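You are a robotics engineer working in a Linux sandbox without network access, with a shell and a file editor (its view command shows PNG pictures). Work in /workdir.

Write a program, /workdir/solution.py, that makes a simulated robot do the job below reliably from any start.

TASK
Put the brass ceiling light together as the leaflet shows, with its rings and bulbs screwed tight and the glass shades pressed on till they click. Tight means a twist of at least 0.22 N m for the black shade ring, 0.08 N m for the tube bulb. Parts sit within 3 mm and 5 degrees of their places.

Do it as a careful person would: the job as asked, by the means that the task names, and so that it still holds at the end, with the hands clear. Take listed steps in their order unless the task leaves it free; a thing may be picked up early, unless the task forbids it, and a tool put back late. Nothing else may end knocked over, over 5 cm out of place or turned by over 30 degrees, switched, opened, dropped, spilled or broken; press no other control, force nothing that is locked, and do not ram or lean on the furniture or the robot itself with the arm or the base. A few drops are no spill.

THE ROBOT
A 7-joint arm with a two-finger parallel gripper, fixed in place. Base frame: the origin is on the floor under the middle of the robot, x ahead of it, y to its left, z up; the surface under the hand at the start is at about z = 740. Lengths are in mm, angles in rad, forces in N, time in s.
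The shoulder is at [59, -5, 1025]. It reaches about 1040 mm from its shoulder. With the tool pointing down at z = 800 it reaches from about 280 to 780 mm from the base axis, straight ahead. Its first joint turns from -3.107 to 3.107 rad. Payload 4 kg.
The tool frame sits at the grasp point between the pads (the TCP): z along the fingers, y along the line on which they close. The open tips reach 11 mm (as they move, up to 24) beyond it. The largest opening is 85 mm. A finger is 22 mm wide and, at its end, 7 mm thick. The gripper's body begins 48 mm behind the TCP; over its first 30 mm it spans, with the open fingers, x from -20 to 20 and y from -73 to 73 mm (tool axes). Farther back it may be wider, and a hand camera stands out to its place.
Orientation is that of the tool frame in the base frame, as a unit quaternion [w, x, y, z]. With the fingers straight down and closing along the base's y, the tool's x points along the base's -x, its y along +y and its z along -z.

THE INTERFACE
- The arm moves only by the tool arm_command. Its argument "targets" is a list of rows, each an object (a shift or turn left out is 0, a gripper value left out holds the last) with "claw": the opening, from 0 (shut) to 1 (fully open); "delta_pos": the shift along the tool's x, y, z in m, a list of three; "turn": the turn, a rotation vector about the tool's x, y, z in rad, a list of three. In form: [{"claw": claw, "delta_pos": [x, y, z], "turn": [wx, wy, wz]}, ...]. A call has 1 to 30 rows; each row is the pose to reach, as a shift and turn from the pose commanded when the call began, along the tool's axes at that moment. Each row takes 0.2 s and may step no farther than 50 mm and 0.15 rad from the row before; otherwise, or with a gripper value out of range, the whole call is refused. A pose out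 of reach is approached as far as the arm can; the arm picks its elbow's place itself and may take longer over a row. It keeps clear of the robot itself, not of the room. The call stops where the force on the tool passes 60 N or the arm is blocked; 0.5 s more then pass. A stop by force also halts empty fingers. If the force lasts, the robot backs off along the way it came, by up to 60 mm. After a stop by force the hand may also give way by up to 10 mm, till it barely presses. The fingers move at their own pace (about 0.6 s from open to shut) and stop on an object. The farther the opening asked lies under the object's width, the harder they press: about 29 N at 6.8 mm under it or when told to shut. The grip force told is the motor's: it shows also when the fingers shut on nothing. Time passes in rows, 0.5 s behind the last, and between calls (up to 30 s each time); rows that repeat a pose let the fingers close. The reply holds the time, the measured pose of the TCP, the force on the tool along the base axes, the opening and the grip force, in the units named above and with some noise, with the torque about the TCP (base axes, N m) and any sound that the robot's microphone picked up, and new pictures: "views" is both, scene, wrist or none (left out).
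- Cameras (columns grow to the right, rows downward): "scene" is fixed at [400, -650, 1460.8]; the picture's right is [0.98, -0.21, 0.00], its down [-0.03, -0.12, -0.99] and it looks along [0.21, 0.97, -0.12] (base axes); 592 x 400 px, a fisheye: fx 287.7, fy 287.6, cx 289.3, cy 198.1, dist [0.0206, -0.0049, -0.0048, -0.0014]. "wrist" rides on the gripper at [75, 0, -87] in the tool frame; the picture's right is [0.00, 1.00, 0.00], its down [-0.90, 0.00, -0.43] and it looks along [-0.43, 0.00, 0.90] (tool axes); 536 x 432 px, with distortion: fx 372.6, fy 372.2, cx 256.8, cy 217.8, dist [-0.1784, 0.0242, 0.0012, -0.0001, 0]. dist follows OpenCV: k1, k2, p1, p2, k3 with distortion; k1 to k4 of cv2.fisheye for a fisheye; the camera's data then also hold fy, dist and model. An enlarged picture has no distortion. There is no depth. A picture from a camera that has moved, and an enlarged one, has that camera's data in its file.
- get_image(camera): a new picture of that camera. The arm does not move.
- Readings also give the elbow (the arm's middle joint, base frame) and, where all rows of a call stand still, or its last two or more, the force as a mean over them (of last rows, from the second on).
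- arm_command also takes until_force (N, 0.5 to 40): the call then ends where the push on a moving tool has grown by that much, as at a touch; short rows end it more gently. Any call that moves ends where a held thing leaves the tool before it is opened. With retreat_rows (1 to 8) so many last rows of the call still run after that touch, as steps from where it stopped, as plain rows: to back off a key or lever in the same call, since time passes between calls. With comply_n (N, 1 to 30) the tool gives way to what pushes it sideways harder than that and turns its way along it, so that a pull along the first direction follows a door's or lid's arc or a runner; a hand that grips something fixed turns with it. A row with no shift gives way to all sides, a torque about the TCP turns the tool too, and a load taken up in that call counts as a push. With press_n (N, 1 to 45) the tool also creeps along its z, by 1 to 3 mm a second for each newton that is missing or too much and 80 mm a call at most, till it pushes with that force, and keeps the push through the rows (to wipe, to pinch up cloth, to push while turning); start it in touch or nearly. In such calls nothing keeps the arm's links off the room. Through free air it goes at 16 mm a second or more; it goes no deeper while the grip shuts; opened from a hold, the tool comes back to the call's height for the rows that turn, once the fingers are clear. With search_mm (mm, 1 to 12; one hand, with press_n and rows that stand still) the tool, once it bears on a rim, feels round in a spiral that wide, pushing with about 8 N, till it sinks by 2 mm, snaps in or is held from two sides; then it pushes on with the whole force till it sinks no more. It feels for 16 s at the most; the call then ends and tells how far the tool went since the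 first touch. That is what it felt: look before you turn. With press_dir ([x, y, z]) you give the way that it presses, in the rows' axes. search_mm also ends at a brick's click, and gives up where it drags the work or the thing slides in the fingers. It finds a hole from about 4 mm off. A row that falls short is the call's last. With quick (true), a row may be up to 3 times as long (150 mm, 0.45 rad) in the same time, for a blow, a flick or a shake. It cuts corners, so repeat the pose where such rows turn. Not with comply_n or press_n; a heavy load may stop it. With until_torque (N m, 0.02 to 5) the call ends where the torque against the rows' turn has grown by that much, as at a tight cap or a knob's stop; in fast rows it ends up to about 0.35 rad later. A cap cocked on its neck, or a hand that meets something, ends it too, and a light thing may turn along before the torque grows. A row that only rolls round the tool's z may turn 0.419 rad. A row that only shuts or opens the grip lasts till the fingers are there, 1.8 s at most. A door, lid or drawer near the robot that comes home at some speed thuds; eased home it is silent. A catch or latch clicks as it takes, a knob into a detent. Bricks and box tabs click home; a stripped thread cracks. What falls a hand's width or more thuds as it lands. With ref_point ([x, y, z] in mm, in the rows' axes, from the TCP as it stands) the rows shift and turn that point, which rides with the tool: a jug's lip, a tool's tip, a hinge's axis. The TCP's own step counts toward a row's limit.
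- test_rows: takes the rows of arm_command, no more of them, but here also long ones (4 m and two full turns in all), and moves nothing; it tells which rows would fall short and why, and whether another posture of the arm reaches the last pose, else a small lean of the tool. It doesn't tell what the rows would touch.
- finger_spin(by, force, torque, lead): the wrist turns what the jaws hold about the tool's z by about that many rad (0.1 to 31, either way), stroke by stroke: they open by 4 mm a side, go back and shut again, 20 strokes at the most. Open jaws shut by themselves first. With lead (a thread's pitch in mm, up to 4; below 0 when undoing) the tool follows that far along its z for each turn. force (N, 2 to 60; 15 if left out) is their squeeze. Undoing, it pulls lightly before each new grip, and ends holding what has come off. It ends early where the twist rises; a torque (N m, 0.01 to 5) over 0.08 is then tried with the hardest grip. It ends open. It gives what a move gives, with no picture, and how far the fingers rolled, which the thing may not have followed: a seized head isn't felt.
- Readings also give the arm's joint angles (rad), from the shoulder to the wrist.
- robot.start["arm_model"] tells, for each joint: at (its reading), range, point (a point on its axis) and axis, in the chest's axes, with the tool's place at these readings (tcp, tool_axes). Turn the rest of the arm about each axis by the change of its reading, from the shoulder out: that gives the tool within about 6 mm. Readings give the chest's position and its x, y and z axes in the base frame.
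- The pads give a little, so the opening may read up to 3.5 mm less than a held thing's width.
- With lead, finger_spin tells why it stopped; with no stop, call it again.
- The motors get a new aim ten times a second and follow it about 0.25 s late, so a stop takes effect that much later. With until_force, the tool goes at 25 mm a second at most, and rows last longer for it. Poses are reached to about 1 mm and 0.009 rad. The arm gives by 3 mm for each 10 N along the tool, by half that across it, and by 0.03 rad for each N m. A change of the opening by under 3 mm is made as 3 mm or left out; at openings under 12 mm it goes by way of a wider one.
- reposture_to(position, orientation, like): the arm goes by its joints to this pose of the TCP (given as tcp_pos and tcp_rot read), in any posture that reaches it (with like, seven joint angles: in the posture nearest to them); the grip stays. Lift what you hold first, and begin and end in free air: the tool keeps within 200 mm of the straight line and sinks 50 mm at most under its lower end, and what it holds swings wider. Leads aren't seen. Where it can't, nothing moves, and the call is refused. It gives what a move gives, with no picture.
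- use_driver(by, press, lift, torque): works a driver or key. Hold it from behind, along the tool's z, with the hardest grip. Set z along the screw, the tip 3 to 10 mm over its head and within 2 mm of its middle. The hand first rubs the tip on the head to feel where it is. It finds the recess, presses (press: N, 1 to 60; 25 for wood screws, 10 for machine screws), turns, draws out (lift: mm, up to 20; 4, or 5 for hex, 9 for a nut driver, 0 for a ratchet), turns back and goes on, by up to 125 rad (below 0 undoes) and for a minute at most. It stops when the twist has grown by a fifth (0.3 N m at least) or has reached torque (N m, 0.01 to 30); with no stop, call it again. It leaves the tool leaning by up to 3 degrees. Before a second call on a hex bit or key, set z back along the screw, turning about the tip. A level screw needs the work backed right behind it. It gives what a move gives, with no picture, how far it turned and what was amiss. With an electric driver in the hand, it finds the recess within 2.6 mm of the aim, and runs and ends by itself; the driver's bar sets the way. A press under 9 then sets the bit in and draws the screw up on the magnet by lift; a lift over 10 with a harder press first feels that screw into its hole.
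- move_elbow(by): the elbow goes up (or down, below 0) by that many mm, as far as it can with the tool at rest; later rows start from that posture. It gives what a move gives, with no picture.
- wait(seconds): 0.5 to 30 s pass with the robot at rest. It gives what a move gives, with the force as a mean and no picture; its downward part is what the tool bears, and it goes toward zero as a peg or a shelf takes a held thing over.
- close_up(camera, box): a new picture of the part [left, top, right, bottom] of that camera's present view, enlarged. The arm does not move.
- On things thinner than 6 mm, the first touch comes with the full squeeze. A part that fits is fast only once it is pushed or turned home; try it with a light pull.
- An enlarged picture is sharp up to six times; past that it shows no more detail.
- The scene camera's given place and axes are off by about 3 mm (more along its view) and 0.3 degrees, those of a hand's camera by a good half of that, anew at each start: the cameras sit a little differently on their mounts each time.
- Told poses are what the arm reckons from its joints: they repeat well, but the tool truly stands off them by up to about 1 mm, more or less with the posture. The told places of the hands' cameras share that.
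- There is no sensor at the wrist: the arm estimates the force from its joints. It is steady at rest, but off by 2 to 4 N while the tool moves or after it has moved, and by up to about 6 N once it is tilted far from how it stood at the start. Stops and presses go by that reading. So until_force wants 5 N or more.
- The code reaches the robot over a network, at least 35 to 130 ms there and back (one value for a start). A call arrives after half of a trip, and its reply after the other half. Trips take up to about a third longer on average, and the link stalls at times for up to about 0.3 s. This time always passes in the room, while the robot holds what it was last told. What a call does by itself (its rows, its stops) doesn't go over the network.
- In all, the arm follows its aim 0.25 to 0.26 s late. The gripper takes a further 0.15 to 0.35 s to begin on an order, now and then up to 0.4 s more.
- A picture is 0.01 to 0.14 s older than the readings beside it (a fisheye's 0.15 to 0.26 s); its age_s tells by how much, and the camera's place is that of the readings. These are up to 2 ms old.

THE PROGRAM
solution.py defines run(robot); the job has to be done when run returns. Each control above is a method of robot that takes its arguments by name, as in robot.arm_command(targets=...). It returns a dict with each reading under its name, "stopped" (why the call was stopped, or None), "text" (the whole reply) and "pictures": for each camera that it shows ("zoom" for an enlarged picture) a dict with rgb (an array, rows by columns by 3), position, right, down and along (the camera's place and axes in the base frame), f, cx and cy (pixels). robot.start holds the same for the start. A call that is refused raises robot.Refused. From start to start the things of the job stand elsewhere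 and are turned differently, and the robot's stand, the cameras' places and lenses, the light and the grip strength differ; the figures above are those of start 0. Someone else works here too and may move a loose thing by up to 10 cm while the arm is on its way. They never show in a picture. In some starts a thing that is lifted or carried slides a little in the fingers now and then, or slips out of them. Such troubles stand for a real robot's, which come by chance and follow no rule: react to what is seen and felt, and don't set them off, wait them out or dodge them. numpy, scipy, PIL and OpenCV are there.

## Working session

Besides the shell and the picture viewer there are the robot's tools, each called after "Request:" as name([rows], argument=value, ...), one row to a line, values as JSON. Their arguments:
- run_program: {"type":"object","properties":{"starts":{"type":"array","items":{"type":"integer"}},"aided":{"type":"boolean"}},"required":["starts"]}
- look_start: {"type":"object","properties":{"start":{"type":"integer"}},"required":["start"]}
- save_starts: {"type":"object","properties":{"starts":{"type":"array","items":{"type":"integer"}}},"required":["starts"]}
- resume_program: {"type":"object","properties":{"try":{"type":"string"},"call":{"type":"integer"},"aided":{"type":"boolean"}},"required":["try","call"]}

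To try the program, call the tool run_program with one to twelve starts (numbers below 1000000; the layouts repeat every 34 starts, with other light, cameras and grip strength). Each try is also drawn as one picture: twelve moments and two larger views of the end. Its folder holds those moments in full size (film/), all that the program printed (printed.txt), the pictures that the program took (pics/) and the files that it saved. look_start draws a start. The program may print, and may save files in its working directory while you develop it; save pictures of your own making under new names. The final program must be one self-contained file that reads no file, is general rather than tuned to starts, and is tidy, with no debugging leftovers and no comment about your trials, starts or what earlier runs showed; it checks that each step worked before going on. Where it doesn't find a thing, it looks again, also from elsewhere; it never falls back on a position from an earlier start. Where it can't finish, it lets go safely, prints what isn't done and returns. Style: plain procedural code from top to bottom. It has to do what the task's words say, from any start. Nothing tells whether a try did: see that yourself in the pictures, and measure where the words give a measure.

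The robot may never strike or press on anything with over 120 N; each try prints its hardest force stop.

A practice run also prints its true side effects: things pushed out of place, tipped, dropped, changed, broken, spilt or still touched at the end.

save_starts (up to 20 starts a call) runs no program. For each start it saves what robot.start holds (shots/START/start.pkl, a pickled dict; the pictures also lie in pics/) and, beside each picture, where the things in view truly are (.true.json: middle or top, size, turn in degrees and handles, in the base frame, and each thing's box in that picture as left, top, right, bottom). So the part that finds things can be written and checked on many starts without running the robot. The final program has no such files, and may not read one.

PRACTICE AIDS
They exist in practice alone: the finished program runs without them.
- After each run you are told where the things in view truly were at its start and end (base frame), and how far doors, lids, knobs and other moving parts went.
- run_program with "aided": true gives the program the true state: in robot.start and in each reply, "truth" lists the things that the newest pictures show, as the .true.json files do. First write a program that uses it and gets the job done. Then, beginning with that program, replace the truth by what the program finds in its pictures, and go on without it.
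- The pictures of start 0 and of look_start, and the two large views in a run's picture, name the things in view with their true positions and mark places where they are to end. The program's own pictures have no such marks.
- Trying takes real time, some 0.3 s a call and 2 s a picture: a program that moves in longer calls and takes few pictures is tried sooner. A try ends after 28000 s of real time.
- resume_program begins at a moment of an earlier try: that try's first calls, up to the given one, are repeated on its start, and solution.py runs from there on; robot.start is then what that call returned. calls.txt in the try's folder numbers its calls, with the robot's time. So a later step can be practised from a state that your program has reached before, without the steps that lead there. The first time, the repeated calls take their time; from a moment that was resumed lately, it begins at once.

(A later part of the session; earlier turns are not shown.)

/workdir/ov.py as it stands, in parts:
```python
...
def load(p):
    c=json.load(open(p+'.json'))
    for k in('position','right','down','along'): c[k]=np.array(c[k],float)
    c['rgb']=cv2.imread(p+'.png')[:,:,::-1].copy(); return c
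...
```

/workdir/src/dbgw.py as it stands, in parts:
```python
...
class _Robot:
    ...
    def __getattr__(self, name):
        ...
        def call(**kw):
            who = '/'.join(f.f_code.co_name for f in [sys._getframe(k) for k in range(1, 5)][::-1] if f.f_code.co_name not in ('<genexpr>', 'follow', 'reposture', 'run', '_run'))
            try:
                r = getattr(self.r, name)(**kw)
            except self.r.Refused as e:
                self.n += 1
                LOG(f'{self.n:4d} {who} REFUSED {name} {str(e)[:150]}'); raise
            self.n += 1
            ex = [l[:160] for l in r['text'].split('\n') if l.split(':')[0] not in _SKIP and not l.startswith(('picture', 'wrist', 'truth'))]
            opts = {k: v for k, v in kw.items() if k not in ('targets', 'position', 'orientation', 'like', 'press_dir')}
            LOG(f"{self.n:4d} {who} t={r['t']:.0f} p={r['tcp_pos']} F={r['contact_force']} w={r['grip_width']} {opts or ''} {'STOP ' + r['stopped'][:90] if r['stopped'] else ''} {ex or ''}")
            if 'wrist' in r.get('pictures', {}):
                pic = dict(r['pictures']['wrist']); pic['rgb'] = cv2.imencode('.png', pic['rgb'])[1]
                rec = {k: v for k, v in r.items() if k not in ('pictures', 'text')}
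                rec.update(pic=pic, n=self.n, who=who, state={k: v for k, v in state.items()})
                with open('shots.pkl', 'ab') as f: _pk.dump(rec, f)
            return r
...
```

Request:
run_program(starts=[0,2,19,30], aided=true)

```text
start 0: the program ran to its end; ended at 667 s after 297 calls; force stops 0; side effects: none; picture: runs/020_start0/film.png
truly, at the start (base frame, mm): brass light bar middle [605.0, -97.0, 779.0], turned 57.0 degrees; brass shade gallery middle [524.0, -335.0, 747.0], turned -99.0 degrees; brass shade gallery middle [428.0, -126.0, 747.0], turned 96.0 degrees; brass shade gallery middle [584.0, 303.0, 747.0], turned 107.0 degrees; black shade ring middle [422.0, -16.0, 746.0], turned -119.0 degrees; tube bulb middle [502.0, 113.0, 752.0], turned -13.0 degrees; green glass shade middle [433.0, 220.0, 769.0], turned -131.0 degrees; black shade ring middle [396.0, 92.0, 746.0], turned -129.0 degrees; tube bulb middle [721.0, 117.0, 753.0], turned -52.0 degrees; green glass shade middle [379.0, -325.0, 769.0], turned -39.0 degrees; black shade ring middle [392.0, -207.0, 746.0], turned -127.0 degrees; tube bulb middle [783.0, 209.0, 752.0], turned 164.0 degrees; green glass shade middle [774.0, -364.0, 769.0], turned -45.0 degrees; bulb rack middle [610.0, 165.0, 753.0], turned -90.0 degrees
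truly, at the end (base frame, mm): brass light bar middle [605.0, -97.0, 779.0], turned 57.0 degrees; brass shade gallery middle [604.0, -98.0, 787.0], turned -86.0 degrees; brass shade gallery middle [542.0, -193.0, 787.0], turned 95.0 degrees; brass shade gallery middle [644.0, 160.0, 774.0], turned 104.0 degrees; black shade ring middle [422.0, -16.0, 746.0], turned -119.0 degrees; tube bulb middle [502.0, 113.0, 752.0], turned -13.0 degrees; green glass shade middle [433.0, 220.0, 769.0], turned -131.0 degrees; black shade ring middle [396.0, 92.0, 746.0], turned -129.0 degrees; tube bulb middle [721.0, 117.0, 753.0], turned -52.0 degrees; green glass shade middle [379.0, -325.0, 769.0], turned -39.0 degrees; black shade ring middle [392.0, -207.0, 746.0], turned -127.0 degrees; tube bulb middle [783.0, 209.0, 752.0], turned 164.0 degrees; green glass shade middle [774.0, -364.0, 769.0], turned -45.0 degrees; bulb rack middle [610.0, 165.0, 753.0], turned -90.0 degrees; white fuse module middle [709.0, 497.0, 757.0], turned -90.0 degrees; blue switch module middle [783.0, 497.0, 758.0], turned -90.0 degrees
Not done: no further gallery could be found, taken or put on. Still to mount: 1 x gallery, 3 x ring, 3 x bulb, 3 x shade.

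start 2: the program ran to its end; ended at 1785 s after 754 calls; force stops 0; side effects: none; picture: runs/020_start2/film.png
truly, at the start (base frame, mm): brass light bar middle [585.0, 70.0, 779.0], turned -90.0 degrees; brass shade gallery middle [405.0, -251.0, 747.0], turned -156.0 degrees; brass shade gallery middle [480.0, -153.0, 747.0], turned -135.0 degrees; brass shade gallery middle [493.0, 231.0, 747.0], turned 70.0 degrees; black shade ring middle [526.0, 412.0, 746.0], turned 15.0 degrees; tube bulb middle [392.0, 303.0, 752.0], turned 66.0 degrees; green glass shade middle [758.0, 372.0, 769.0], turned -17.0 degrees; black shade ring middle [485.0, 78.0, 746.0], turned -123.0 degrees; tube bulb middle [725.0, 209.0, 752.0], turned 171.0 degrees; green glass shade middle [705.0, -88.0, 769.0], turned 83.0 degrees; black shade ring middle [688.0, 74.0, 746.0], turned -80.0 degrees; tube bulb middle [404.0, 208.0, 752.0], turned 31.0 degrees; green glass shade middle [369.0, 64.0, 769.0], turned 21.0 degrees; ceiling light leaflet middle [899.0, 44.0, 873.0], turned -90.0 degrees; bulb rack middle [610.0, 315.0, 753.0], turned -90.0 degrees
truly, at the end (base frame, mm): brass light bar middle [586.0, 68.0, 779.0], turned -90.0 degrees; brass shade gallery middle [587.0, -47.0, 787.0], turned -104.0 degrees; brass shade gallery middle [586.0, 67.0, 787.0], turned -124.0 degrees; brass shade gallery middle [585.0, 182.0, 787.0], turned 54.0 degrees; black shade ring middle [586.0, 68.0, 801.0], turned -44.0 degrees; tube bulb middle [777.0, 23.0, 753.0], turned -161.0 degrees; green glass shade middle [758.0, 372.0, 769.0], turned -17.0 degrees; black shade ring middle [586.0, -47.0, 801.0], turned -138.0 degrees; tube bulb middle [725.0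, 209.0, 752.0], turned 171.0 degrees; green glass shade middle [693.0, -159.0, 769.0], turned -100.0 degrees; black shade ring middle [585.0, 183.0, 801.0], turned -68.0 degrees; tube bulb middle [404.0, 208.0, 752.0], turned 31.0 degrees; green glass shade middle [369.0, 64.0, 769.0], turned 21.0 degrees; bulb rack middle [610.0, 315.0, 753.0], turned -90.0 degrees
Not done: no further bulb could be found, taken or put on. Still to mount: 3 x bulb, 3 x shade.

start 19: the program ran to its end; ended at 1493 s after 544 calls; force stops 0; side effects: glass shade on the floor; bulb rack was pushed out of place; picture: runs/020_start19/film.png
truly, at the start (base frame, mm): brass light bar middle [505.0, 205.0, 779.0], turned -95.0 degrees; brass shade gallery middle [614.0, 60.0, 747.0], turned 20.0 degrees; brass shade gallery middle [326.0, 200.0, 747.0], turned -178.0 degrees; brass shade gallery middle [321.0, 445.0, 747.0], turned -119.0 degrees; black shade ring middle [625.0, 296.0, 746.0], turned 38.0 degrees; tube bulb middle [621.0, 372.0, 752.0], turned 156.0 degrees; green glass shade middle [441.0, 593.0, 769.0], turned -70.0 degrees; black shade ring middle [382.0, 329.0, 746.0], turned 150.0 degrees; tube bulb middle [401.0, 527.0, 752.0], turned -175.0 degrees; green glass shade middle [489.0, -95.0, 769.0], turned 136.0 degrees; black shade ring middle [397.0, 26.0, 746.0], turned -180.0 degrees; tube bulb middle [740.0, 535.0, 752.0], turned -134.0 degrees; green glass shade middle [721.0, -80.0, 769.0], turned 129.0 degrees; bulb rack middle [560.0, 465.0, 753.0], turned -90.0 degrees
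truly, at the end (base frame, mm): brass light bar middle [562.0, 539.0, 779.0], turned -167.0 degrees; brass shade gallery middle [562.0, 539.0, 787.0], turned -32.0 degrees; brass shade gallery middle [450.0, 512.0, 787.0], turned 114.0 degrees; brass shade gallery middle [674.0, 564.0, 787.0], turned 170.0 degrees; black shade ring middle [450.0, 513.0, 801.0], turned -57.0 degrees; tube bulb middle [562.0, 539.0, 841.0], turned 69.0 degrees; black shade ring middle [674.0, 565.0, 801.0], turned 36.0 degrees; tube bulb middle [674.0, 565.0, 841.0], turned 60.0 degrees; black shade ring middle [562.0, 539.0, 801.0], turned 144.0 degrees; tube bulb middle [576.0, 469.0, 753.0], turned -97.0 degrees; green glass shade middle [721.0, -80.0, 769.0], turned 129.0 degrees; bulb rack middle [518.0, 417.0, 753.0], turned -84.0 degrees
Not done: a bulb is on its socket but not fast. Still to mount: 3 x shade.

start 30: the program ran to its end; ended at 1212 s after 325 calls; force stops 0; side effects: none; picture: runs/020_start30/film.png
truly, at the start (base frame, mm): brass light bar middle [588.0, -80.0, 779.0], turned 108.0 degrees; brass shade gallery middle [614.0, -412.0, 747.0], turned -173.0 degrees; brass shade gallery middle [429.0, -130.0, 747.0], turned -85.0 degrees; brass shade gallery middle [757.0, 193.0, 747.0], turned -160.0 degrees; black shade ring middle [387.0, -253.0, 746.0], turned 69.0 degrees; tube bulb middle [542.0, 301.0, 752.0], turned -84.0 degrees; green glass shade middle [330.0, 0.0, 769.0], turned -33.0 degrees; black shade ring middle [352.0, -158.0, 746.0], turned 159.0 degrees; tube bulb middle [469.0, 16.0, 752.0], turned 95.0 degrees; green glass shade middle [439.0, -396.0, 769.0], turned -165.0 degrees; black shade ring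 middle [542.0, -322.0, 746.0], turned 19.0 degrees; tube bulb middle [415.0, 162.0, 752.0], turned -126.0 degrees; green glass shade middle [638.0, -323.0, 800.0], turned -105.0 degrees; bulb rack middle [560.0, 165.0, 753.0], turned -90.0 degrees
truly, at the end (base frame, mm): brass light bar middle [588.0, -78.0, 779.0], turned 109.0 degrees; brass shade gallery middle [625.0, -188.0, 787.0], turned 174.0 degrees; brass shade gallery middle [588.0, -77.0, 787.0], turned -154.0 degrees; brass shade gallery middle [551.0, 30.0, 787.0], turned 139.0 degrees; black shade ring middle [588.0, -78.0, 801.0], turned 163.0 degrees; tube bulb middle [520.0, -146.0, 753.0], turned 99.0 degrees; green glass shade middle [330.0, 0.0, 769.0], turned -33.0 degrees; black shade ring middle [552.0, 31.0, 801.0], turned 159.0 degrees; tube bulb middle [469.0, 16.0, 752.0], turned 95.0 degrees; green glass shade middle [439.0, -396.0, 769.0], turned -165.0 degrees; black shade ring middle [625.0, -187.0, 801.0], turned 22.0 degrees; tube bulb middle [415.0, 162.0, 752.0], turned -126.0 degrees; green glass shade middle [638.0, -323.0, 800.0], turned -105.0 degrees; bulb rack middle [560.0, 165.0, 753.0], turned -90.0 degrees; ceiling light leaflet middle [845.0, -125.0, 873.0], turned -76.0 degrees
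Not done: a bulb is on its socket but not fast. Still to mount: 2 x bulb, 3 x shade.
```

View /workdir/runs/020_start19/film.png

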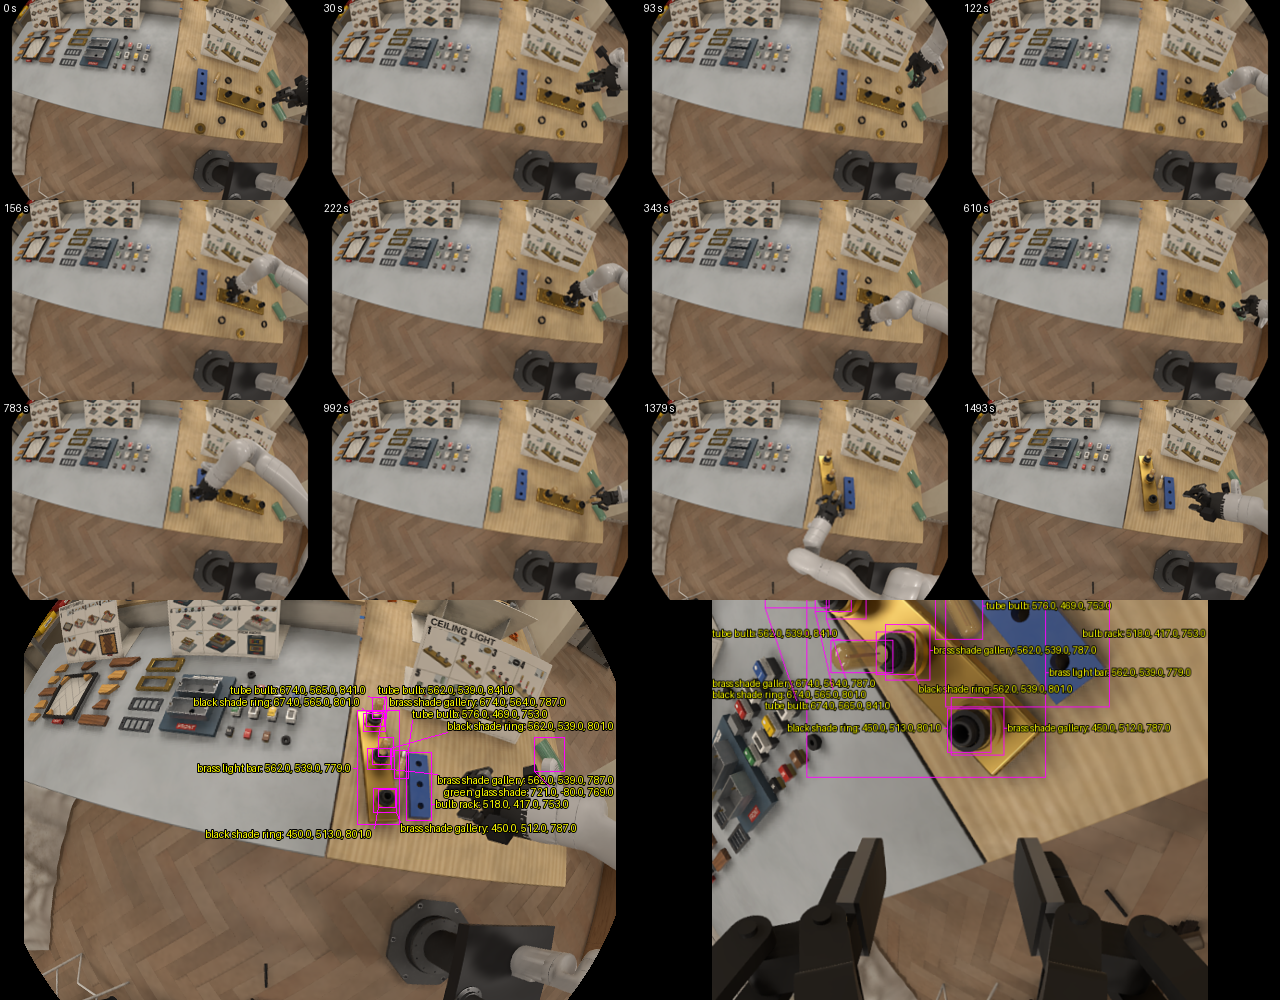

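```bash
cd /workdir; cat > lg.sh <<'EOF'
#!/bin/bash
# usage: lg.sh run from to [all]
f=runs/$1/log.txt
awk -v a=${2:-0} -v b=${3:-99999} '{n=$1+0; if(n>0) cur=n; if(cur>=a && cur<=b) print}' $f | { if [ -n "$4" ]; then cat; else grep -v -E "survey/|find_bar|inspect/go|calibrate/|^ *[0-9]+ (go/)?travel t=.*w=[0-9.]+ *$|^ *[0-9]+  t=.*w=[0-9.]+ *$"; fi; } | sed -E "s/(assemble|mount_three)\///g; s/\{'views': 'wrist'\}//; s/\{'until_force': ([0-9]+)\}/uf\1/; s/array//g; s/'kind': //g; s/ +/ /g" | cut -c1-${W:-210}
EOF
chmod +x lg.sh; ./lg.sh 020_start0 | head -120
```

```text
 1 move t=1 p=[430.5, 161.3, 1100.3] F=[1.7, -1.3, 0.1] w=85.0 
 35 take_part/pick/go_before/set_jaws t=95 p=[602.6, -97.2, 1021.1] F=[0.2, -1.0, 0.3] w=78.4 ['mean force: [0.13, -0.97, 0.33]']
 37 take_part/pick/look t=98 p=[525.4, -333.6, 860.0] F=[1.0, 0.3, 0.6] w=78.4 ['mean force: [1.06, 0.25, 0.65]']
 38 take_part/pick/go_before/set_jaws t=99 p=[525.3, -333.6, 859.9] F=[1.0, 0.2, 0.7] w=78.4 ['mean force: [1.05, 0.24, 0.67]']
 40 take_part/pick/move t=104 p=[524.3, -333.7, 760.6] F=[2.2, -1.0, -0.3] w=78.0 uf8 
 41 take_part/pick/set_jaws t=106 p=[524.1, -333.6, 760.5] F=[2.6, -1.0, -0.2] w=56.9 ['mean force: [2.51, -1.09, -0.04]']
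 42 take_part/pick/move t=107 p=[523.1, -333.4, 840.7] F=[-0.7, -0.9, -0.8] w=56.9 
 46 put_on/measure_held/look t=112 p=[604.8, -95.7, 860.1] F=[0.3, -0.8, -0.4] w=56.9 ['mean force: [0.29, -0.75, -0.44]']
held fit 0.56 {'gallery', 'c': ([-0.92, 0. , 16.36]), 'a': ([ 0.17, 0. , -0.99])} {'gallery', 'c': ([ 0.73, 0. , 13.71]), 'a': ([ 0., 0., -1.])}
 47 put_on/move t=113 p=[605.3, -96.0, 862.8] F=[0.8, -2.1, 0.4] w=56.9 
 48 put_on/move t=114 p=[605.6, -94.5, 862.4] F=[1.3, -1.9, -0.1] w=56.9 
 49 put_on/move t=119 p=[606.2, -95.5, 800.9] F=[0.8, 0.0, 2.1] w=56.6 uf7 STOP stopped in row 23: the force on the tool changed by as much as was asked; the commanded po ["stopped in row 23: the force on the t
underside gallery 38.3 (0, 0)
 50 put_on/let_go/set_jaws t=120 p=[605.7, -95.6, 800.7] F=[-0.1, -0.5, 1.3] w=74.5 ['mean force: [0.2, -0.3, 1.57]']
 51 put_on/let_go/withdraw/move t=121 p=[612.0, -88.1, 860.7] F=[-0.6, -1.0, -0.5] w=74.5 
 53 fasten/measure_seat/inspect/look t=125 p=[564.1, -83.9, 930.3] F=[-0.2, -1.1, 0.0] w=74.9 ['mean force: [-0.16, -1.08, 0.09]']
seat gallery 38.5 0.63
 54 take_part/pick/go_before/set_jaws t=127 p=[564.0, -83.9, 930.3] F=[-0.2, -1.0, 0.0] w=78.8 ['mean force: [-0.15, -1.09, 0.08]']
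 56 take_part/pick/look t=129 p=[427.6, -125.0, 860.2] F=[0.4, -0.5, 0.4] w=78.4 ['mean force: [0.5, -0.55, 0.48]']
 57 take_part/pick/go_before/set_jaws t=130 p=[427.7, -125.0, 860.3] F=[0.5, -0.5, 0.5] w=78.4 ['mean force: [0.48, -0.52, 0.46]']
 59 take_part/pick/move t=136 p=[426.6, -124.7, 760.0] F=[0.0, -2.9, -0.9] w=78.4 uf8 
 60 take_part/pick/set_jaws t=138 p=[426.6, -124.7, 760.2] F=[0.0, -2.6, -0.9] w=57.7 ['mean force: [0.06, -2.67, -0.77]']
 61 take_part/pick/move t=139 p=[426.5, -124.6, 840.5] F=[-0.9, 0.2, 0.1] w=57.7 
 65 put_on/measure_held/look t=144 p=[541.0, -193.4, 859.6] F=[0.0, -0.5, -1.4] w=57.7 ['mean force: [0.05, -0.49, -1.38]']
held fit 0.61 {'gallery', 'c': ([-0.86, -0. , 13.91]), 'a': ([ 0.04, 0.01, -1. ])} {'gallery', 'c': ([-0.13, -0. , 13.4 ]), 'a': ([ 0. , 0.01, -1. ])}
 66 put_on/move t=145 p=[541.0, -193.4, 859.7] F=[0.1, -0.5, -1.4] w=57.7 
 67 put_on/move t=146 p=[541.1, -193.2, 860.3] F=[0.6, 0.1, -1.5] w=57.7 
 68 put_on/move t=151 p=[540.7, -193.3, 800.3] F=[0.1, 0.6, 1.2] w=57.7 uf7 STOP stopped in row 23: the force on the tool changed by as much as was asked; the commanded po ["stopped in row 23: the force on the 
underside gallery 40.6 (0, 0)
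 69 put_on/let_go/set_jaws t=152 p=[540.7, -193.3, 800.3] F=[0.3, 0.5, 1.0] w=74.9 ['mean force: [0.27, 0.53, 1.12]']
 70 put_on/let_go/withdraw/move t=153 p=[540.7, -193.5, 861.0] F=[1.3, -0.7, -0.7] w=74.9 
 72 fasten/measure_seat/inspect/look t=156 p=[504.1, -172.4, 930.1] F=[-0.5, 1.5, 1.0] w=74.9 ['mean force: [-0.55, 1.47, 1.02]']
seat gallery 40.7 0.59
 73 take_part/pick/go_before/set_jaws t=157 p=[504.1, -172.4, 930.0] F=[-0.6, 1.5, 1.0] w=78.0 ['mean force: [-0.54, 1.47, 1.02]']
 75 take_part/pick/look t=161 p=[582.3, 307.0, 860.2] F=[-1.0, -0.3, -1.2] w=78.0 ['mean force: [-0.93, -0.26, -1.24]']
 76 take_part/pick/go_before/set_jaws t=162 p=[582.3, 307.0, 860.3] F=[-0.8, -0.4, -1.2] w=78.0 ['mean force: [-0.94, -0.28, -1.24]']
 78 take_part/pick/move t=167 p=[582.4, 304.5, 760.8] F=[-0.9, -0.3, 0.0] w=78.0 uf8 
 79 take_part/pick/set_jaws t=169 p=[582.2, 304.4, 761.2] F=[-0.4, -0.8, -0.4] w=56.6 ['mean force: [-0.59, -0.65, -0.09]']
 80 take_part/pick/move t=171 p=[582.4, 304.5, 841.0] F=[-0.4, 0.7, -0.5] w=56.6 
 81 go/travel t=172 p=[655.2, 120.7, 854.1] F=[2.1, -6.0, -0.4] w=26.5 STOP the held thing left the tool; the commanded pose is now the measured one 
cpu 240.067422526
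```

```bash
cd /workdir; ls -la --time-style=full-iso solution.py runs/020_start*/{log.txt,shots.pkl,film.png} | awk '{print $5,$6,$7,$9}'; ls runs/020_start0/pics | head -3; ls -la --time-style=full-iso runs/020_start0/pics | sed -n '4p;$p'; 
cat > lg.sh <<'EOF'
#!/bin/bash
# usage: lg.sh run from to [all]
f=runs/$1/log.txt
awk -v a=${2:-0} -v b=${3:-99999} '{n=$1+0; if(n>0) cur=n; if(cur>=a && cur<=b) print}' $f | { if [ -n "$4" ]; then cat; else grep -v -E "survey/|find_bar|inspect/go|calibrate/|go_before/set_jaws|^ *[0-9]+ (go/)?travel t=.*w=[0-9.]+ *$|^ *[0-9]+  t=.*w=[0-9.]+ *$"; fi; } | sed -E "s/(assemble|mount_three|take_part|fasten)\///g; s/\{'views': 'wrist'\}//; s/\{'until_force': ([0-9]+)\}/uf\1/; s/array//g; s/'kind': //g; s/\['mean force[^]]*\]'\]//; s/STOP stopped in row ([0-9]+): the force on the tool changed.*/TOUCH r\1/; s/ +/ /g" | cut -c1-${W:-190}
EOF
./lg.sh 020_start19 160 | head -150
```

```text
1382001 1970-01-01 00:00:00.000000000 runs/020_start0/film.png
34206 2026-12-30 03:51:56.911913367 runs/020_start0/log.txt
8771076151 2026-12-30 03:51:35.151912449 runs/020_start0/shots.pkl
1439539 1970-01-01 00:00:00.000000000 runs/020_start19/film.png
72937 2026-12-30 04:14:07.851969503 runs/020_start19/log.txt
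5025272914 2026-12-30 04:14:07.055969470 runs/020_start19/shots.pkl
1433319 1970-01-01 00:00:00.000000000 runs/020_start2/film.png
100199 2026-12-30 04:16:03.383974376 runs/020_start2/log.txt
12853875336 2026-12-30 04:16:02.995974360 runs/020_start2/shots.pkl
1442224 1970-01-01 00:00:00.000000000 runs/020_start30/film.png
42910 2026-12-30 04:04:08.839944238 runs/020_start30/log.txt
3134694778 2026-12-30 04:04:08.443944221 runs/020_start30/shots.pkl
60545 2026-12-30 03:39:35.375278265 solution.py
000_scene.json
000_scene.png
000_wrist.json
-rw-r--r-- 1 agent agent    275 1970-01-01 00:00:00.000000000 +0000 000_scene.json
-rw-r--r-- 1 agent agent 326582 1970-01-01 00:00:00.000000000 +0000 338_wrist.png
 161 screw/reach_around/move t=512 p=[493.9, 90.1, 826.4] F=[-1.3, -1.0, -0.9] w=65.5 uf8 
 162 screw t=578 p=[494.5, 90.6, 819.6] F=[-0.6, -1.6, -0.3] w=60.8 {'by': 31, 'force': 20, 'torque': 0.3, 'lead': 3.0} ['mean force: [-0.64, -1.66, -0.3]', 'fingers rolled: 16.232', 'stroke
 163 screw t=604 p=[494.7, 91.3, 819.2] F=[-1.2, 0.6, -1.0] w=60.8 {'by': 31, 'force': 20, 'torque': 0.3, 'lead': 3.0} STOP the twist at the wrist rose to the torque asked for ['mean force: 
 164 screw/set_jaws t=605 p=[494.7, 91.4, 819.2] F=[-1.2, 0.6, -1.0] w=65.5 
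 165 screw/move t=607 p=[493.1, 89.6, 891.5] F=[-0.6, -0.6, -1.4] w=65.5 
 167 measure_seat/inspect/look t=611 p=[452.3, 87.8, 942.6] F=[-2.3, -1.0, -0.8] w=65.5 
seat ring 53.8 0.79
 171 pick/look t=621 p=[631.3, 367.0, 864.2] F=[0.2, -1.7, -0.8] w=44.8 
 174 pick/move t=628 p=[630.9, 366.0, 763.6] F=[-0.6, 1.4, 1.0] w=44.8 uf8 
 175 pick/set_jaws t=630 p=[630.9, 366.1, 764.1] F=[-1.3, 0.9, 0.4] w=24.9 
 176 pick/move t=631 p=[630.5, 365.8, 844.3] F=[-2.1, -0.2, 0.1] w=24.9 
 183 put_on/measure_held/look t=647 p=[494.7, 211.4, 892.4] F=[-4.4, -1.4, -0.4] w=24.4 
held fit 0.48 {'bulb', 'c': ([-11.75, 0. , 14.31]), 'a': ([ 0.99, -0. , -0.12])} {'bulb', 'c': ([-11.21, -0. , 12.95]), 'a': ([ 1., -0., 0.])}
 184 put_on/move t=648 p=[495.4, 211.1, 894.1] F=[-1.9, -2.4, -1.4] w=24.4 
 185 put_on/move t=649 p=[495.3, 211.2, 894.1] F=[-1.8, -2.4, -1.4] w=24.4 
 186 put_on/move t=652 p=[495.4, 210.5, 872.2] F=[-4.0, -3.0, 0.7] w=24.4 uf7 TOUCH r10
underside bulb 77.7 (0, 0)
 187 put_on/move t=653 p=[495.3, 211.2, 876.7] F=[-2.6, -3.6, -2.2] w=24.4 
 188 put_on/move t=654 p=[492.6, 211.7, 876.3] F=[-2.4, -2.6, -1.3] w=24.4 
 189 put_on/move t=655 p=[492.3, 211.9, 872.8] F=[-3.2, -2.2, -1.1] w=24.4 uf7 TOUCH r4
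underside bulb 78.3 (2.5, 0)
 190 put_on/move t=656 p=[492.2, 211.6, 877.0] F=[-1.1, -0.1, -2.5] w=24.4 
 191 put_on/move t=657 p=[497.9, 210.3, 876.6] F=[-3.2, -3.1, -4.4] w=24.4 
 192 put_on/move t=659 p=[497.1, 209.9, 861.7] F=[-4.4, -1.9, -12.4] w=24.1 uf7 TOUCH r7
underside bulb 67.2 (-2.5, 0)
 193 put_on/let_go/set_jaws t=661 p=[496.6, 209.9, 861.8] F=[-2.0, -2.7, -2.0] w=42.8 
 194 put_on/let_go/withdraw/move t=662 p=[445.1, 240.0, 872.4] F=[-2.2, -3.4, -0.5] w=42.8 
 195 screw/reach_around/set_jaws t=663 p=[445.3, 239.8, 872.4] F=[-2.3, -3.4, -0.4] w=48.7 
 202 screw/reach_around/move t=680 p=[506.4, 204.8, 865.5] F=[-0.9, -0.8, 1.0] w=48.7 uf8 
 203 screw t=744 p=[504.8, 204.7, 858.1] F=[-1.2, 0.6, -0.3] w=37.2 {'by': 31, 'force': 15, 'torque': 0.12, 'lead': 2.8} ['mean force: [-1.33, 0.52, -0.35]', 'fingers rolled: 16.057', 'strok
 204 screw t=770 p=[505.1, 204.8, 856.8] F=[0.3, -0.3, -0.6] w=36.1 {'by': 31, 'force': 15, 'torque': 0.12, 'lead': 2.8} STOP the twist at the wrist rose to the torque asked for ['mean force
 205 screw/set_jaws t=771 p=[505.1, 204.8, 856.8] F=[0.1, -0.4, -0.6] w=48.7 
 206 screw/move t=772 p=[506.2, 204.7, 930.4] F=[-0.7, -0.3, 0.9] w=48.7 
 208 measure_seat/inspect/look t=775 p=[438.6, 167.0, 1042.5] F=[-1.9, -1.8, -0.3] w=48.7 
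seat bulb 60.2 0.55
 211 pick/look t=784 p=[435.7, 507.3, 865.6] F=[-3.3, -0.1, 1.7] w=36.7 
 214 pick/move t=791 p=[415.0, 523.4, 768.6] F=[-1.7, -1.0, 1.4] w=36.7 uf8 
 215 pick/set_jaws t=792 p=[415.2, 523.3, 768.8] F=[-1.8, -1.2, 1.7] w=24.1 
 216 pick/move t=794 p=[415.6, 523.7, 849.5] F=[-0.7, 2.1, -0.3] w=24.1 
 221 put_on/measure_held/look t=804 p=[503.5, 330.5, 895.2] F=[-3.7, -1.2, -0.5] w=24.1 
held fit 0.53 {'bulb', 'c': ([-15.23, -0. , 23.09]), 'a': ([ 1. , 0. , -0.08])} {'bulb', 'c': ([-10.86, -0. , 20.36]), 'a': ([ 0.99, 0. , -0.17])}
 222 put_on/move t=805 p=[500.6, 332.3, 898.1] F=[-4.6, -1.4, -1.4] w=24.1 
 223 put_on/move t=806 p=[500.5, 332.4, 898.0] F=[-2.5, -1.8, 0.0] w=24.1 
 224 put_on/move t=810 p=[502.9, 330.4, 861.4] F=[-1.7, -1.5, 0.0] w=24.1 uf7 TOUCH r14
underside bulb 63.3 (0, 0)
 225 put_on/let_go/set_jaws t=811 p=[502.9, 330.4, 861.4] F=[-1.8, -1.4, -0.1] w=42.8 
 226 put_on/let_go/withdraw/move t=812 p=[457.3, 368.7, 866.1] F=[-0.5, -3.5, -0.7] w=42.8 
 227 screw/reach_around/set_jaws t=813 p=[457.3, 369.0, 866.9] F=[-1.6, -2.4, -0.8] w=48.7 
 232 screw/reach_around/move t=829 p=[517.6, 317.8, 864.7] F=[0.5, 0.2, 2.0] w=48.7 uf8 
 233 screw t=892 p=[516.6, 320.0, 860.1] F=[-1.2, -0.3, 0.4] w=37.5 {'by': 31, 'force': 15, 'torque': 0.12, 'lead': 2.8} ['mean force: [-1.24, -0.35, 0.47]', 'fingers rolled: 15.882', 'strok
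 234 screw t=918 p=[515.6, 319.8, 858.8] F=[-1.3, -1.0, -1.1] w=37.5 {'by': 31, 'force': 15, 'torque': 0.12, 'lead': 2.8} STOP the twist at the wrist rose to the torque asked for ['mean forc
 235 screw/set_jaws t=919 p=[515.5, 319.8, 858.8] F=[-0.5, -1.1, -1.4] w=49.6 
 236 screw/move t=921 p=[517.7, 318.3, 930.7] F=[-1.3, -0.7, -0.5] w=49.6 
 238 measure_seat/inspect/look t=924 p=[456.9, 269.2, 1042.5] F=[-2.0, -1.0, 0.0] w=49.6 
seat bulb 59.1 0.56
 241 pick/look t=935 p=[692.4, 491.1, 842.3] F=[-0.8, -0.8, -0.4] w=45.6 
 244 pick/move t=942 p=[739.8, 534.5, 766.0] F=[-2.6, -1.7, -0.7] w=45.6 uf8 
 245 pick/set_jaws t=944 p=[739.8, 534.3, 765.9] F=[-2.7, -2.0, -0.6] w=24.9 
 246 pick/move t=946 p=[739.6, 534.4, 846.2] F=[-1.4, -1.6, -0.1] w=24.9 
 247 lay_down/measure_held/look t=946 p=[739.7, 533.9, 845.5] F=[-1.4, -1.6, -0.1] w=24.9 
held fit 0.43 {'bulb', 'c': ([-17.92, -0. , 28.06]), 'a': ([0.86, 0. , 0.52])} {'bulb', 'c': ([-8.58, 0. , 12.1 ]), 'a': ([0.77, 0. , 0.64])}
 252 lay_down/move t=962 p=[384.6, 343.9, 778.2] F=[1.1, 1.1, 3.1] w=24.9 uf7 
 253 lay_down/let_go/set_jaws t=963 p=[384.6, 343.8, 778.3] F=[1.1, 1.1, 3.3] w=43.7 
 254 lay_down/let_go/withdraw/move t=964 p=[413.8, 354.4, 829.9] F=[0.2, -2.1, 3.0] w=43.7 
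 258 pick/look t=971 p=[338.0, 327.3, 860.7] F=[-1.9, -1.7, 0.4] w=43.7 
 261 pick/move t=978 p=[370.8, 336.7, 766.4] F=[0.4, -0.1, -0.6] w=43.7 uf8 
 262 pick/set_jaws t=980 p=[371.1, 336.8, 766.7] F=[-1.6, -0.1, -1.6] w=24.9 
 263 pick/move t=982 p=[370.7, 336.6, 846.9] F=[-2.3, 0.1, -2.7] w=24.9 
 268 put_on/measure_held/look t=992 p=[497.5, 74.8, 897.3] F=[-2.2, -0.6, 2.7] w=24.9 
held fit 0.61 {'bulb', 'c': ([-6.56, -0. , 9.98]), 'a': ([ 0.93, 0. , -0.37])} {'bulb', 'c': ([-10.05, -0. , 20.25]), 'a': ([ 0.94, 0. , -0.34])}
 269 put_on/move t=993 p=[495.6, 82.5, 891.2] F=[-3.3, -2.2, 3.8] w=24.9 
 270 put_on/move t=994 p=[496.7, 83.7, 890.9] F=[-1.7, 0.9, 4.7] w=24.9 
 271 put_on/move t=996 p=[496.8, 81.6, 873.5] F=[-1.4, -2.3, 3.6] w=24.9 uf7 TOUCH r9
underside bulb 82.6 (0, 0)
 272 put_on/move t=997 p=[496.1, 83.8, 877.0] F=[-0.4, -1.1, 3.1] w=24.9 
 273 put_on/move t=998 p=[496.7, 80.3, 878.0] F=[-1.3, 0.5, 3.6] w=24.9 
 274 put_on/move t=1000 p=[497.0, 78.4, 866.3] F=[-1.6, -3.4, 5.4] w=24.9 uf7 TOUCH r6
underside bulb 75.4 (2.5, 0)
 275 put_on/move t=1000 p=[496.7, 79.6, 870.2] F=[-1.9, -4.0, 3.6] w=24.9 
 276 put_on/move t=1001 p=[496.5, 81.8, 870.0] F=[-2.4, -9.7, 3.5] w=24.9 
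 277 put_on/move t=1003 p=[496.0, 84.9, 867.1] F=[-0.5, -3.6, 3.0] w=24.4 uf7 TOUCH r4
underside bulb 76.2 (-2.5, 0)
 278 put_on/move t=1004 p=[495.7, 86.5, 871.5] F=[-1.8, -2.0, 2.7] w=24.4 
 279 put_on/move t=1004 p=[497.9, 84.4, 871.6] F=[-1.7, 0.0, 3.3] w=24.4 
 280 put_on/move t=1006 p=[497.2, 84.2, 867.2] F=[-3.0, -2.4, 5.4] w=24.4 uf7 TOUCH r4
underside bulb 76.3 (0, 2.5)
 281 put_on/move t=1007 p=[497.1, 84.9, 870.1] F=[-6.0, -2.1, 4.3] w=24.4 
 282 put_on/move t=1008 p=[495.2, 82.9, 871.8] F=[1.3, 1.2, 5.5] w=24.4 
 283 put_on/move t=1009 p=[495.1, 83.3, 867.4] F=[-3.7, -1.0, 3.4] w=24.1 uf7 TOUCH r5
underside bulb 76.5 (0, -2.5)
 284 put_on/move t=1010 p=[494.5, 82.2, 871.6] F=[-0.1, 1.4, 2.6] w=24.1 
 285 put_on/move t=1011 p=[495.8, 80.6, 872.3] F=[-3.0, 3.3, 7.6] w=24.1 
 286 put_on/move t=1012 p=[496.5, 79.8, 866.5] F=[-1.0, -1.7, 4.3] w=24.1 uf7 TOUCH r4
underside bulb 75.6 (5, 0)
 287 put_on/move t=1013 p=[496.2, 80.4, 867.6] F=[-0.6, -4.4, -8.1] w=24.1 
 288 put_on/move t=1014 p=[495.0, 85.1, 869.3] F=[-1.7, -10.3, -5.8] w=24.1 
 289 put_on/move t=1015 p=[495.7, 84.8, 866.6] F=[-2.3, -2.0, 1.6] w=24.1 uf7 TOUCH r4
underside bulb 75.7 (-5, 0)
 290 put_on/move t=1016 p=[495.6, 85.2, 867.5] F=[-1.1, -0.5, -6.2] w=24.1 
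 291 put_on/move t=1017 p=[498.7, 83.4, 867.2] F=[-2.4, 2.4, -8.4] w=24.1 
 292 put_on/move t=1018 p=[499.0, 83.4, 866.8] F=[-3.2, 0.5, 0.5] w=24.1 uf7 TOUCH r5
underside bulb 75.9 (3, 3)
 293 put_on/move t=1019 p=[498.6, 83.8, 867.4] F=[-2.8, 0.5, -7.7] w=24.1 
 294 put_on/move t=1020 p=[499.3, 84.3, 868.9] F=[-4.1, -4.1, -6.0] w=24.1 
 295 put_on/move t=1022 p=[499.1, 83.3, 866.8] F=[-1.3, -6.5, -2.2] w=24.1 uf7 TOUCH r5
underside bulb 75.9 (-3, 3)
 296 put_on/move t=1022 p=[498.7, 84.2, 868.2] F=[-2.6, -5.2, -5.8] w=24.1 
 297 put_on/move t=1023 p=[493.4, 84.1, 869.0] F=[-1.5, -1.2, -1.2] w=24.1 
 298 put_on/move t=1025 p=[493.6, 82.1, 866.6] F=[-0.4, 0.9, 3.9] w=24.4 uf7 TOUCH r5
underside bulb 75.7 (3, -3)
 299 put_on/move t=1026 p=[493.5, 82.3, 866.7] F=[-0.9, 1.7, -4.7] w=24.4 
 300 put_on/move t=1026 p=[493.6, 82.8, 868.0] F=[-1.2, -4.6, -6.6] w=24.1 
 301 put_on/move t=1028 p=[493.0, 83.2, 867.0] F=[-2.0, -3.7, 4.6] w=24.1 uf7 TOUCH r4
underside bulb 76.1 (-3, -3)
 302 put_on/move t=1029 p=[492.7, 84.0, 867.9] F=[-0.7, -2.8, -5.5] w=24.1 
 303 put_on/move t=1030 p=[492.0, 86.4, 892.7] F=[-1.6, 0.2, -9.6] w=24.4 
 319 REFUSED reposture_to it found no way there; nothing moved
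 321 REFUSED reposture_to it found no way there; nothing moved
 323 REFUSED reposture_to it found no way there; nothing moved
 324 go/travel REFUSED reposture_to it found no way there; nothing moved
 325 travel REFUSED reposture_to it found no way there; nothing moved
 327 REFUSED reposture_to it found no way there; nothing moved
 329 REFUSED reposture_to it found no way there; nothing moved
 330 REFUSED reposture_to it found no way there; nothing moved
 331 go/travel REFUSED reposture_to it found no way there; nothing moved
 332 travel REFUSED reposture_to it found no way there; nothing moved
 333 REFUSED reposture_to it found no way there; nothing moved
 335 REFUSED reposture_to it found no way there; nothing moved
 337 REFUSED reposture_to it found no way there; nothing moved
 351 travel t=1119 p=[269.9, 656.4, 1055.2] F=[-2.9, -2.6, -16.0] w=24.1 STOP the arm was blocked; the commanded pose is now the measured one ['stops so far: 1']
 352 go/travel t=1121 p=[271.2, 656.8, 1054.9] F=[-2.2, -2.9, -15.8] w=24.1 STOP the arm was blocked; the commanded pose is now the measured one ['stops so far: 2']
 353 go/travel t=1122 p=[272.1, 656.1, 1054.4] F=[-3.6, -2.9, -15.5] w=24.1 STOP the arm was blocked; the commanded pose is now the measured one ['stops so far: 3']
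 354 travel t=1125 p=[548.6, 475.0, 980.4] F=[-13.3, 7.7, -12.5] w=25.5 STOP the arm was blocked; the commanded pose is now the measured one ['stops so far: 4']
 355 travel t=1127 p=[671.4, 276.0, 946.6] F=[-5.6, 9.7, -11.9] w=24.1 STOP the arm was blocked; the commanded pose is now the measured one ['stops so far: 5']
 356 go/travel t=1128 p=[710.5, 133.5, 908.5] F=[-1.4, 20.7, -6.5] w=24.9 STOP the arm was blocked; the commanded pose is now the measured one ['stops so far: 6']
 357 travel t=1132 p=[429.5, 550.0, 1039.4] F=[-0.4, -0.7, -1.0] w=24.9 ['stops so far: 6']
 358 travel REFUSED reposture_to it found no way there; nothing moved
 359 t=1134 p=[190.2, 636.3, 1095.4] F=[-1.3, -0.4, 0.2] w=24.9 ['heard: thud', 'stops so far: 6']
 360 REFUSED reposture_to it found no way there; nothing moved
 361 t=1136 p=[64.4, 639.2, 1122.0] F=[-2.2, -1.8, -1.2] w=24.9 ['heard: thud', 'stops so far: 6']
 362 REFUSED reposture_to it found no way there; nothing moved
 363 t=1137 p=[2.3, 630.7, 1134.0] F=[0.2, -0.6, 0.0] w=24.9 ['stops so far: 6']
 364 REFUSED reposture_to it found no way there; nothing moved
 365 go/travel REFUSED reposture_to it found no way there; nothing moved
 366 travel REFUSED reposture_to it found no way there; nothing moved
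 367 t=1139 p=[-12.3, 627.8, 1137.0] F=[0.0, -2.1, -0.4] w=24.9 ['stops so far: 6']
 368 REFUSED reposture_to it found no way there; nothing moved
 369 t=1140 p=[-20.3, 625.9, 1138.7] F=[-1.3, -0.6, -0.6] w=24.9 ['stops so far: 6']
 370 REFUSED reposture_to it found no way there; nothing moved
 371 t=1141 p=[-23.7, 625.3, 1139.4] F=[-0.2, 0.4, 0.7] w=24.9 ['stops so far: 6']
```

```bash
cd /workdir; df -h . | tail -1; sed -i "s/state={k: v for k, v in state.items()})/state={k: (v if k != 'overview' else len(v)) for k, v in state.items()})/" src/dbgw.py
cat > tmp/shrink.py <<'EOF'
import pickle,os,sys
for s in (0,2,19,30):
    p=f'runs/020_start{s}/shots.pkl'
    with open(p,'rb') as f, open(p+'.new','wb') as g:
        while True:
            try: r=pickle.load(f)
            except EOFError: break
            r['state']['overview']=len(r['state']['overview'])
            pickle.dump(r,g)
    os.replace(p+'.new',p)
EOF
time python3 tmp/shrink.py; ls -la runs/020*/shots.pkl; df -h . | tail -1
```

```text
/dev/vda        252G   40G   42G  49% /
-rw-r--r-- 1 agent agent 43281457 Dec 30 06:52 runs/020_start0/shots.pkl
-rw-r--r-- 1 agent agent 32403988 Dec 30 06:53 runs/020_start19/shots.pkl
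-rw-r--r-- 1 agent agent 66942528 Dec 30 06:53 runs/020_start2/shots.pkl
-rw-r--r-- 1 agent agent 22257250 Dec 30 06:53 runs/020_start30/shots.pkl
/dev/vda        252G   13G   70G  15% /
real	0m54.072s
user	0m1.381s
sys	0m15.607s
```

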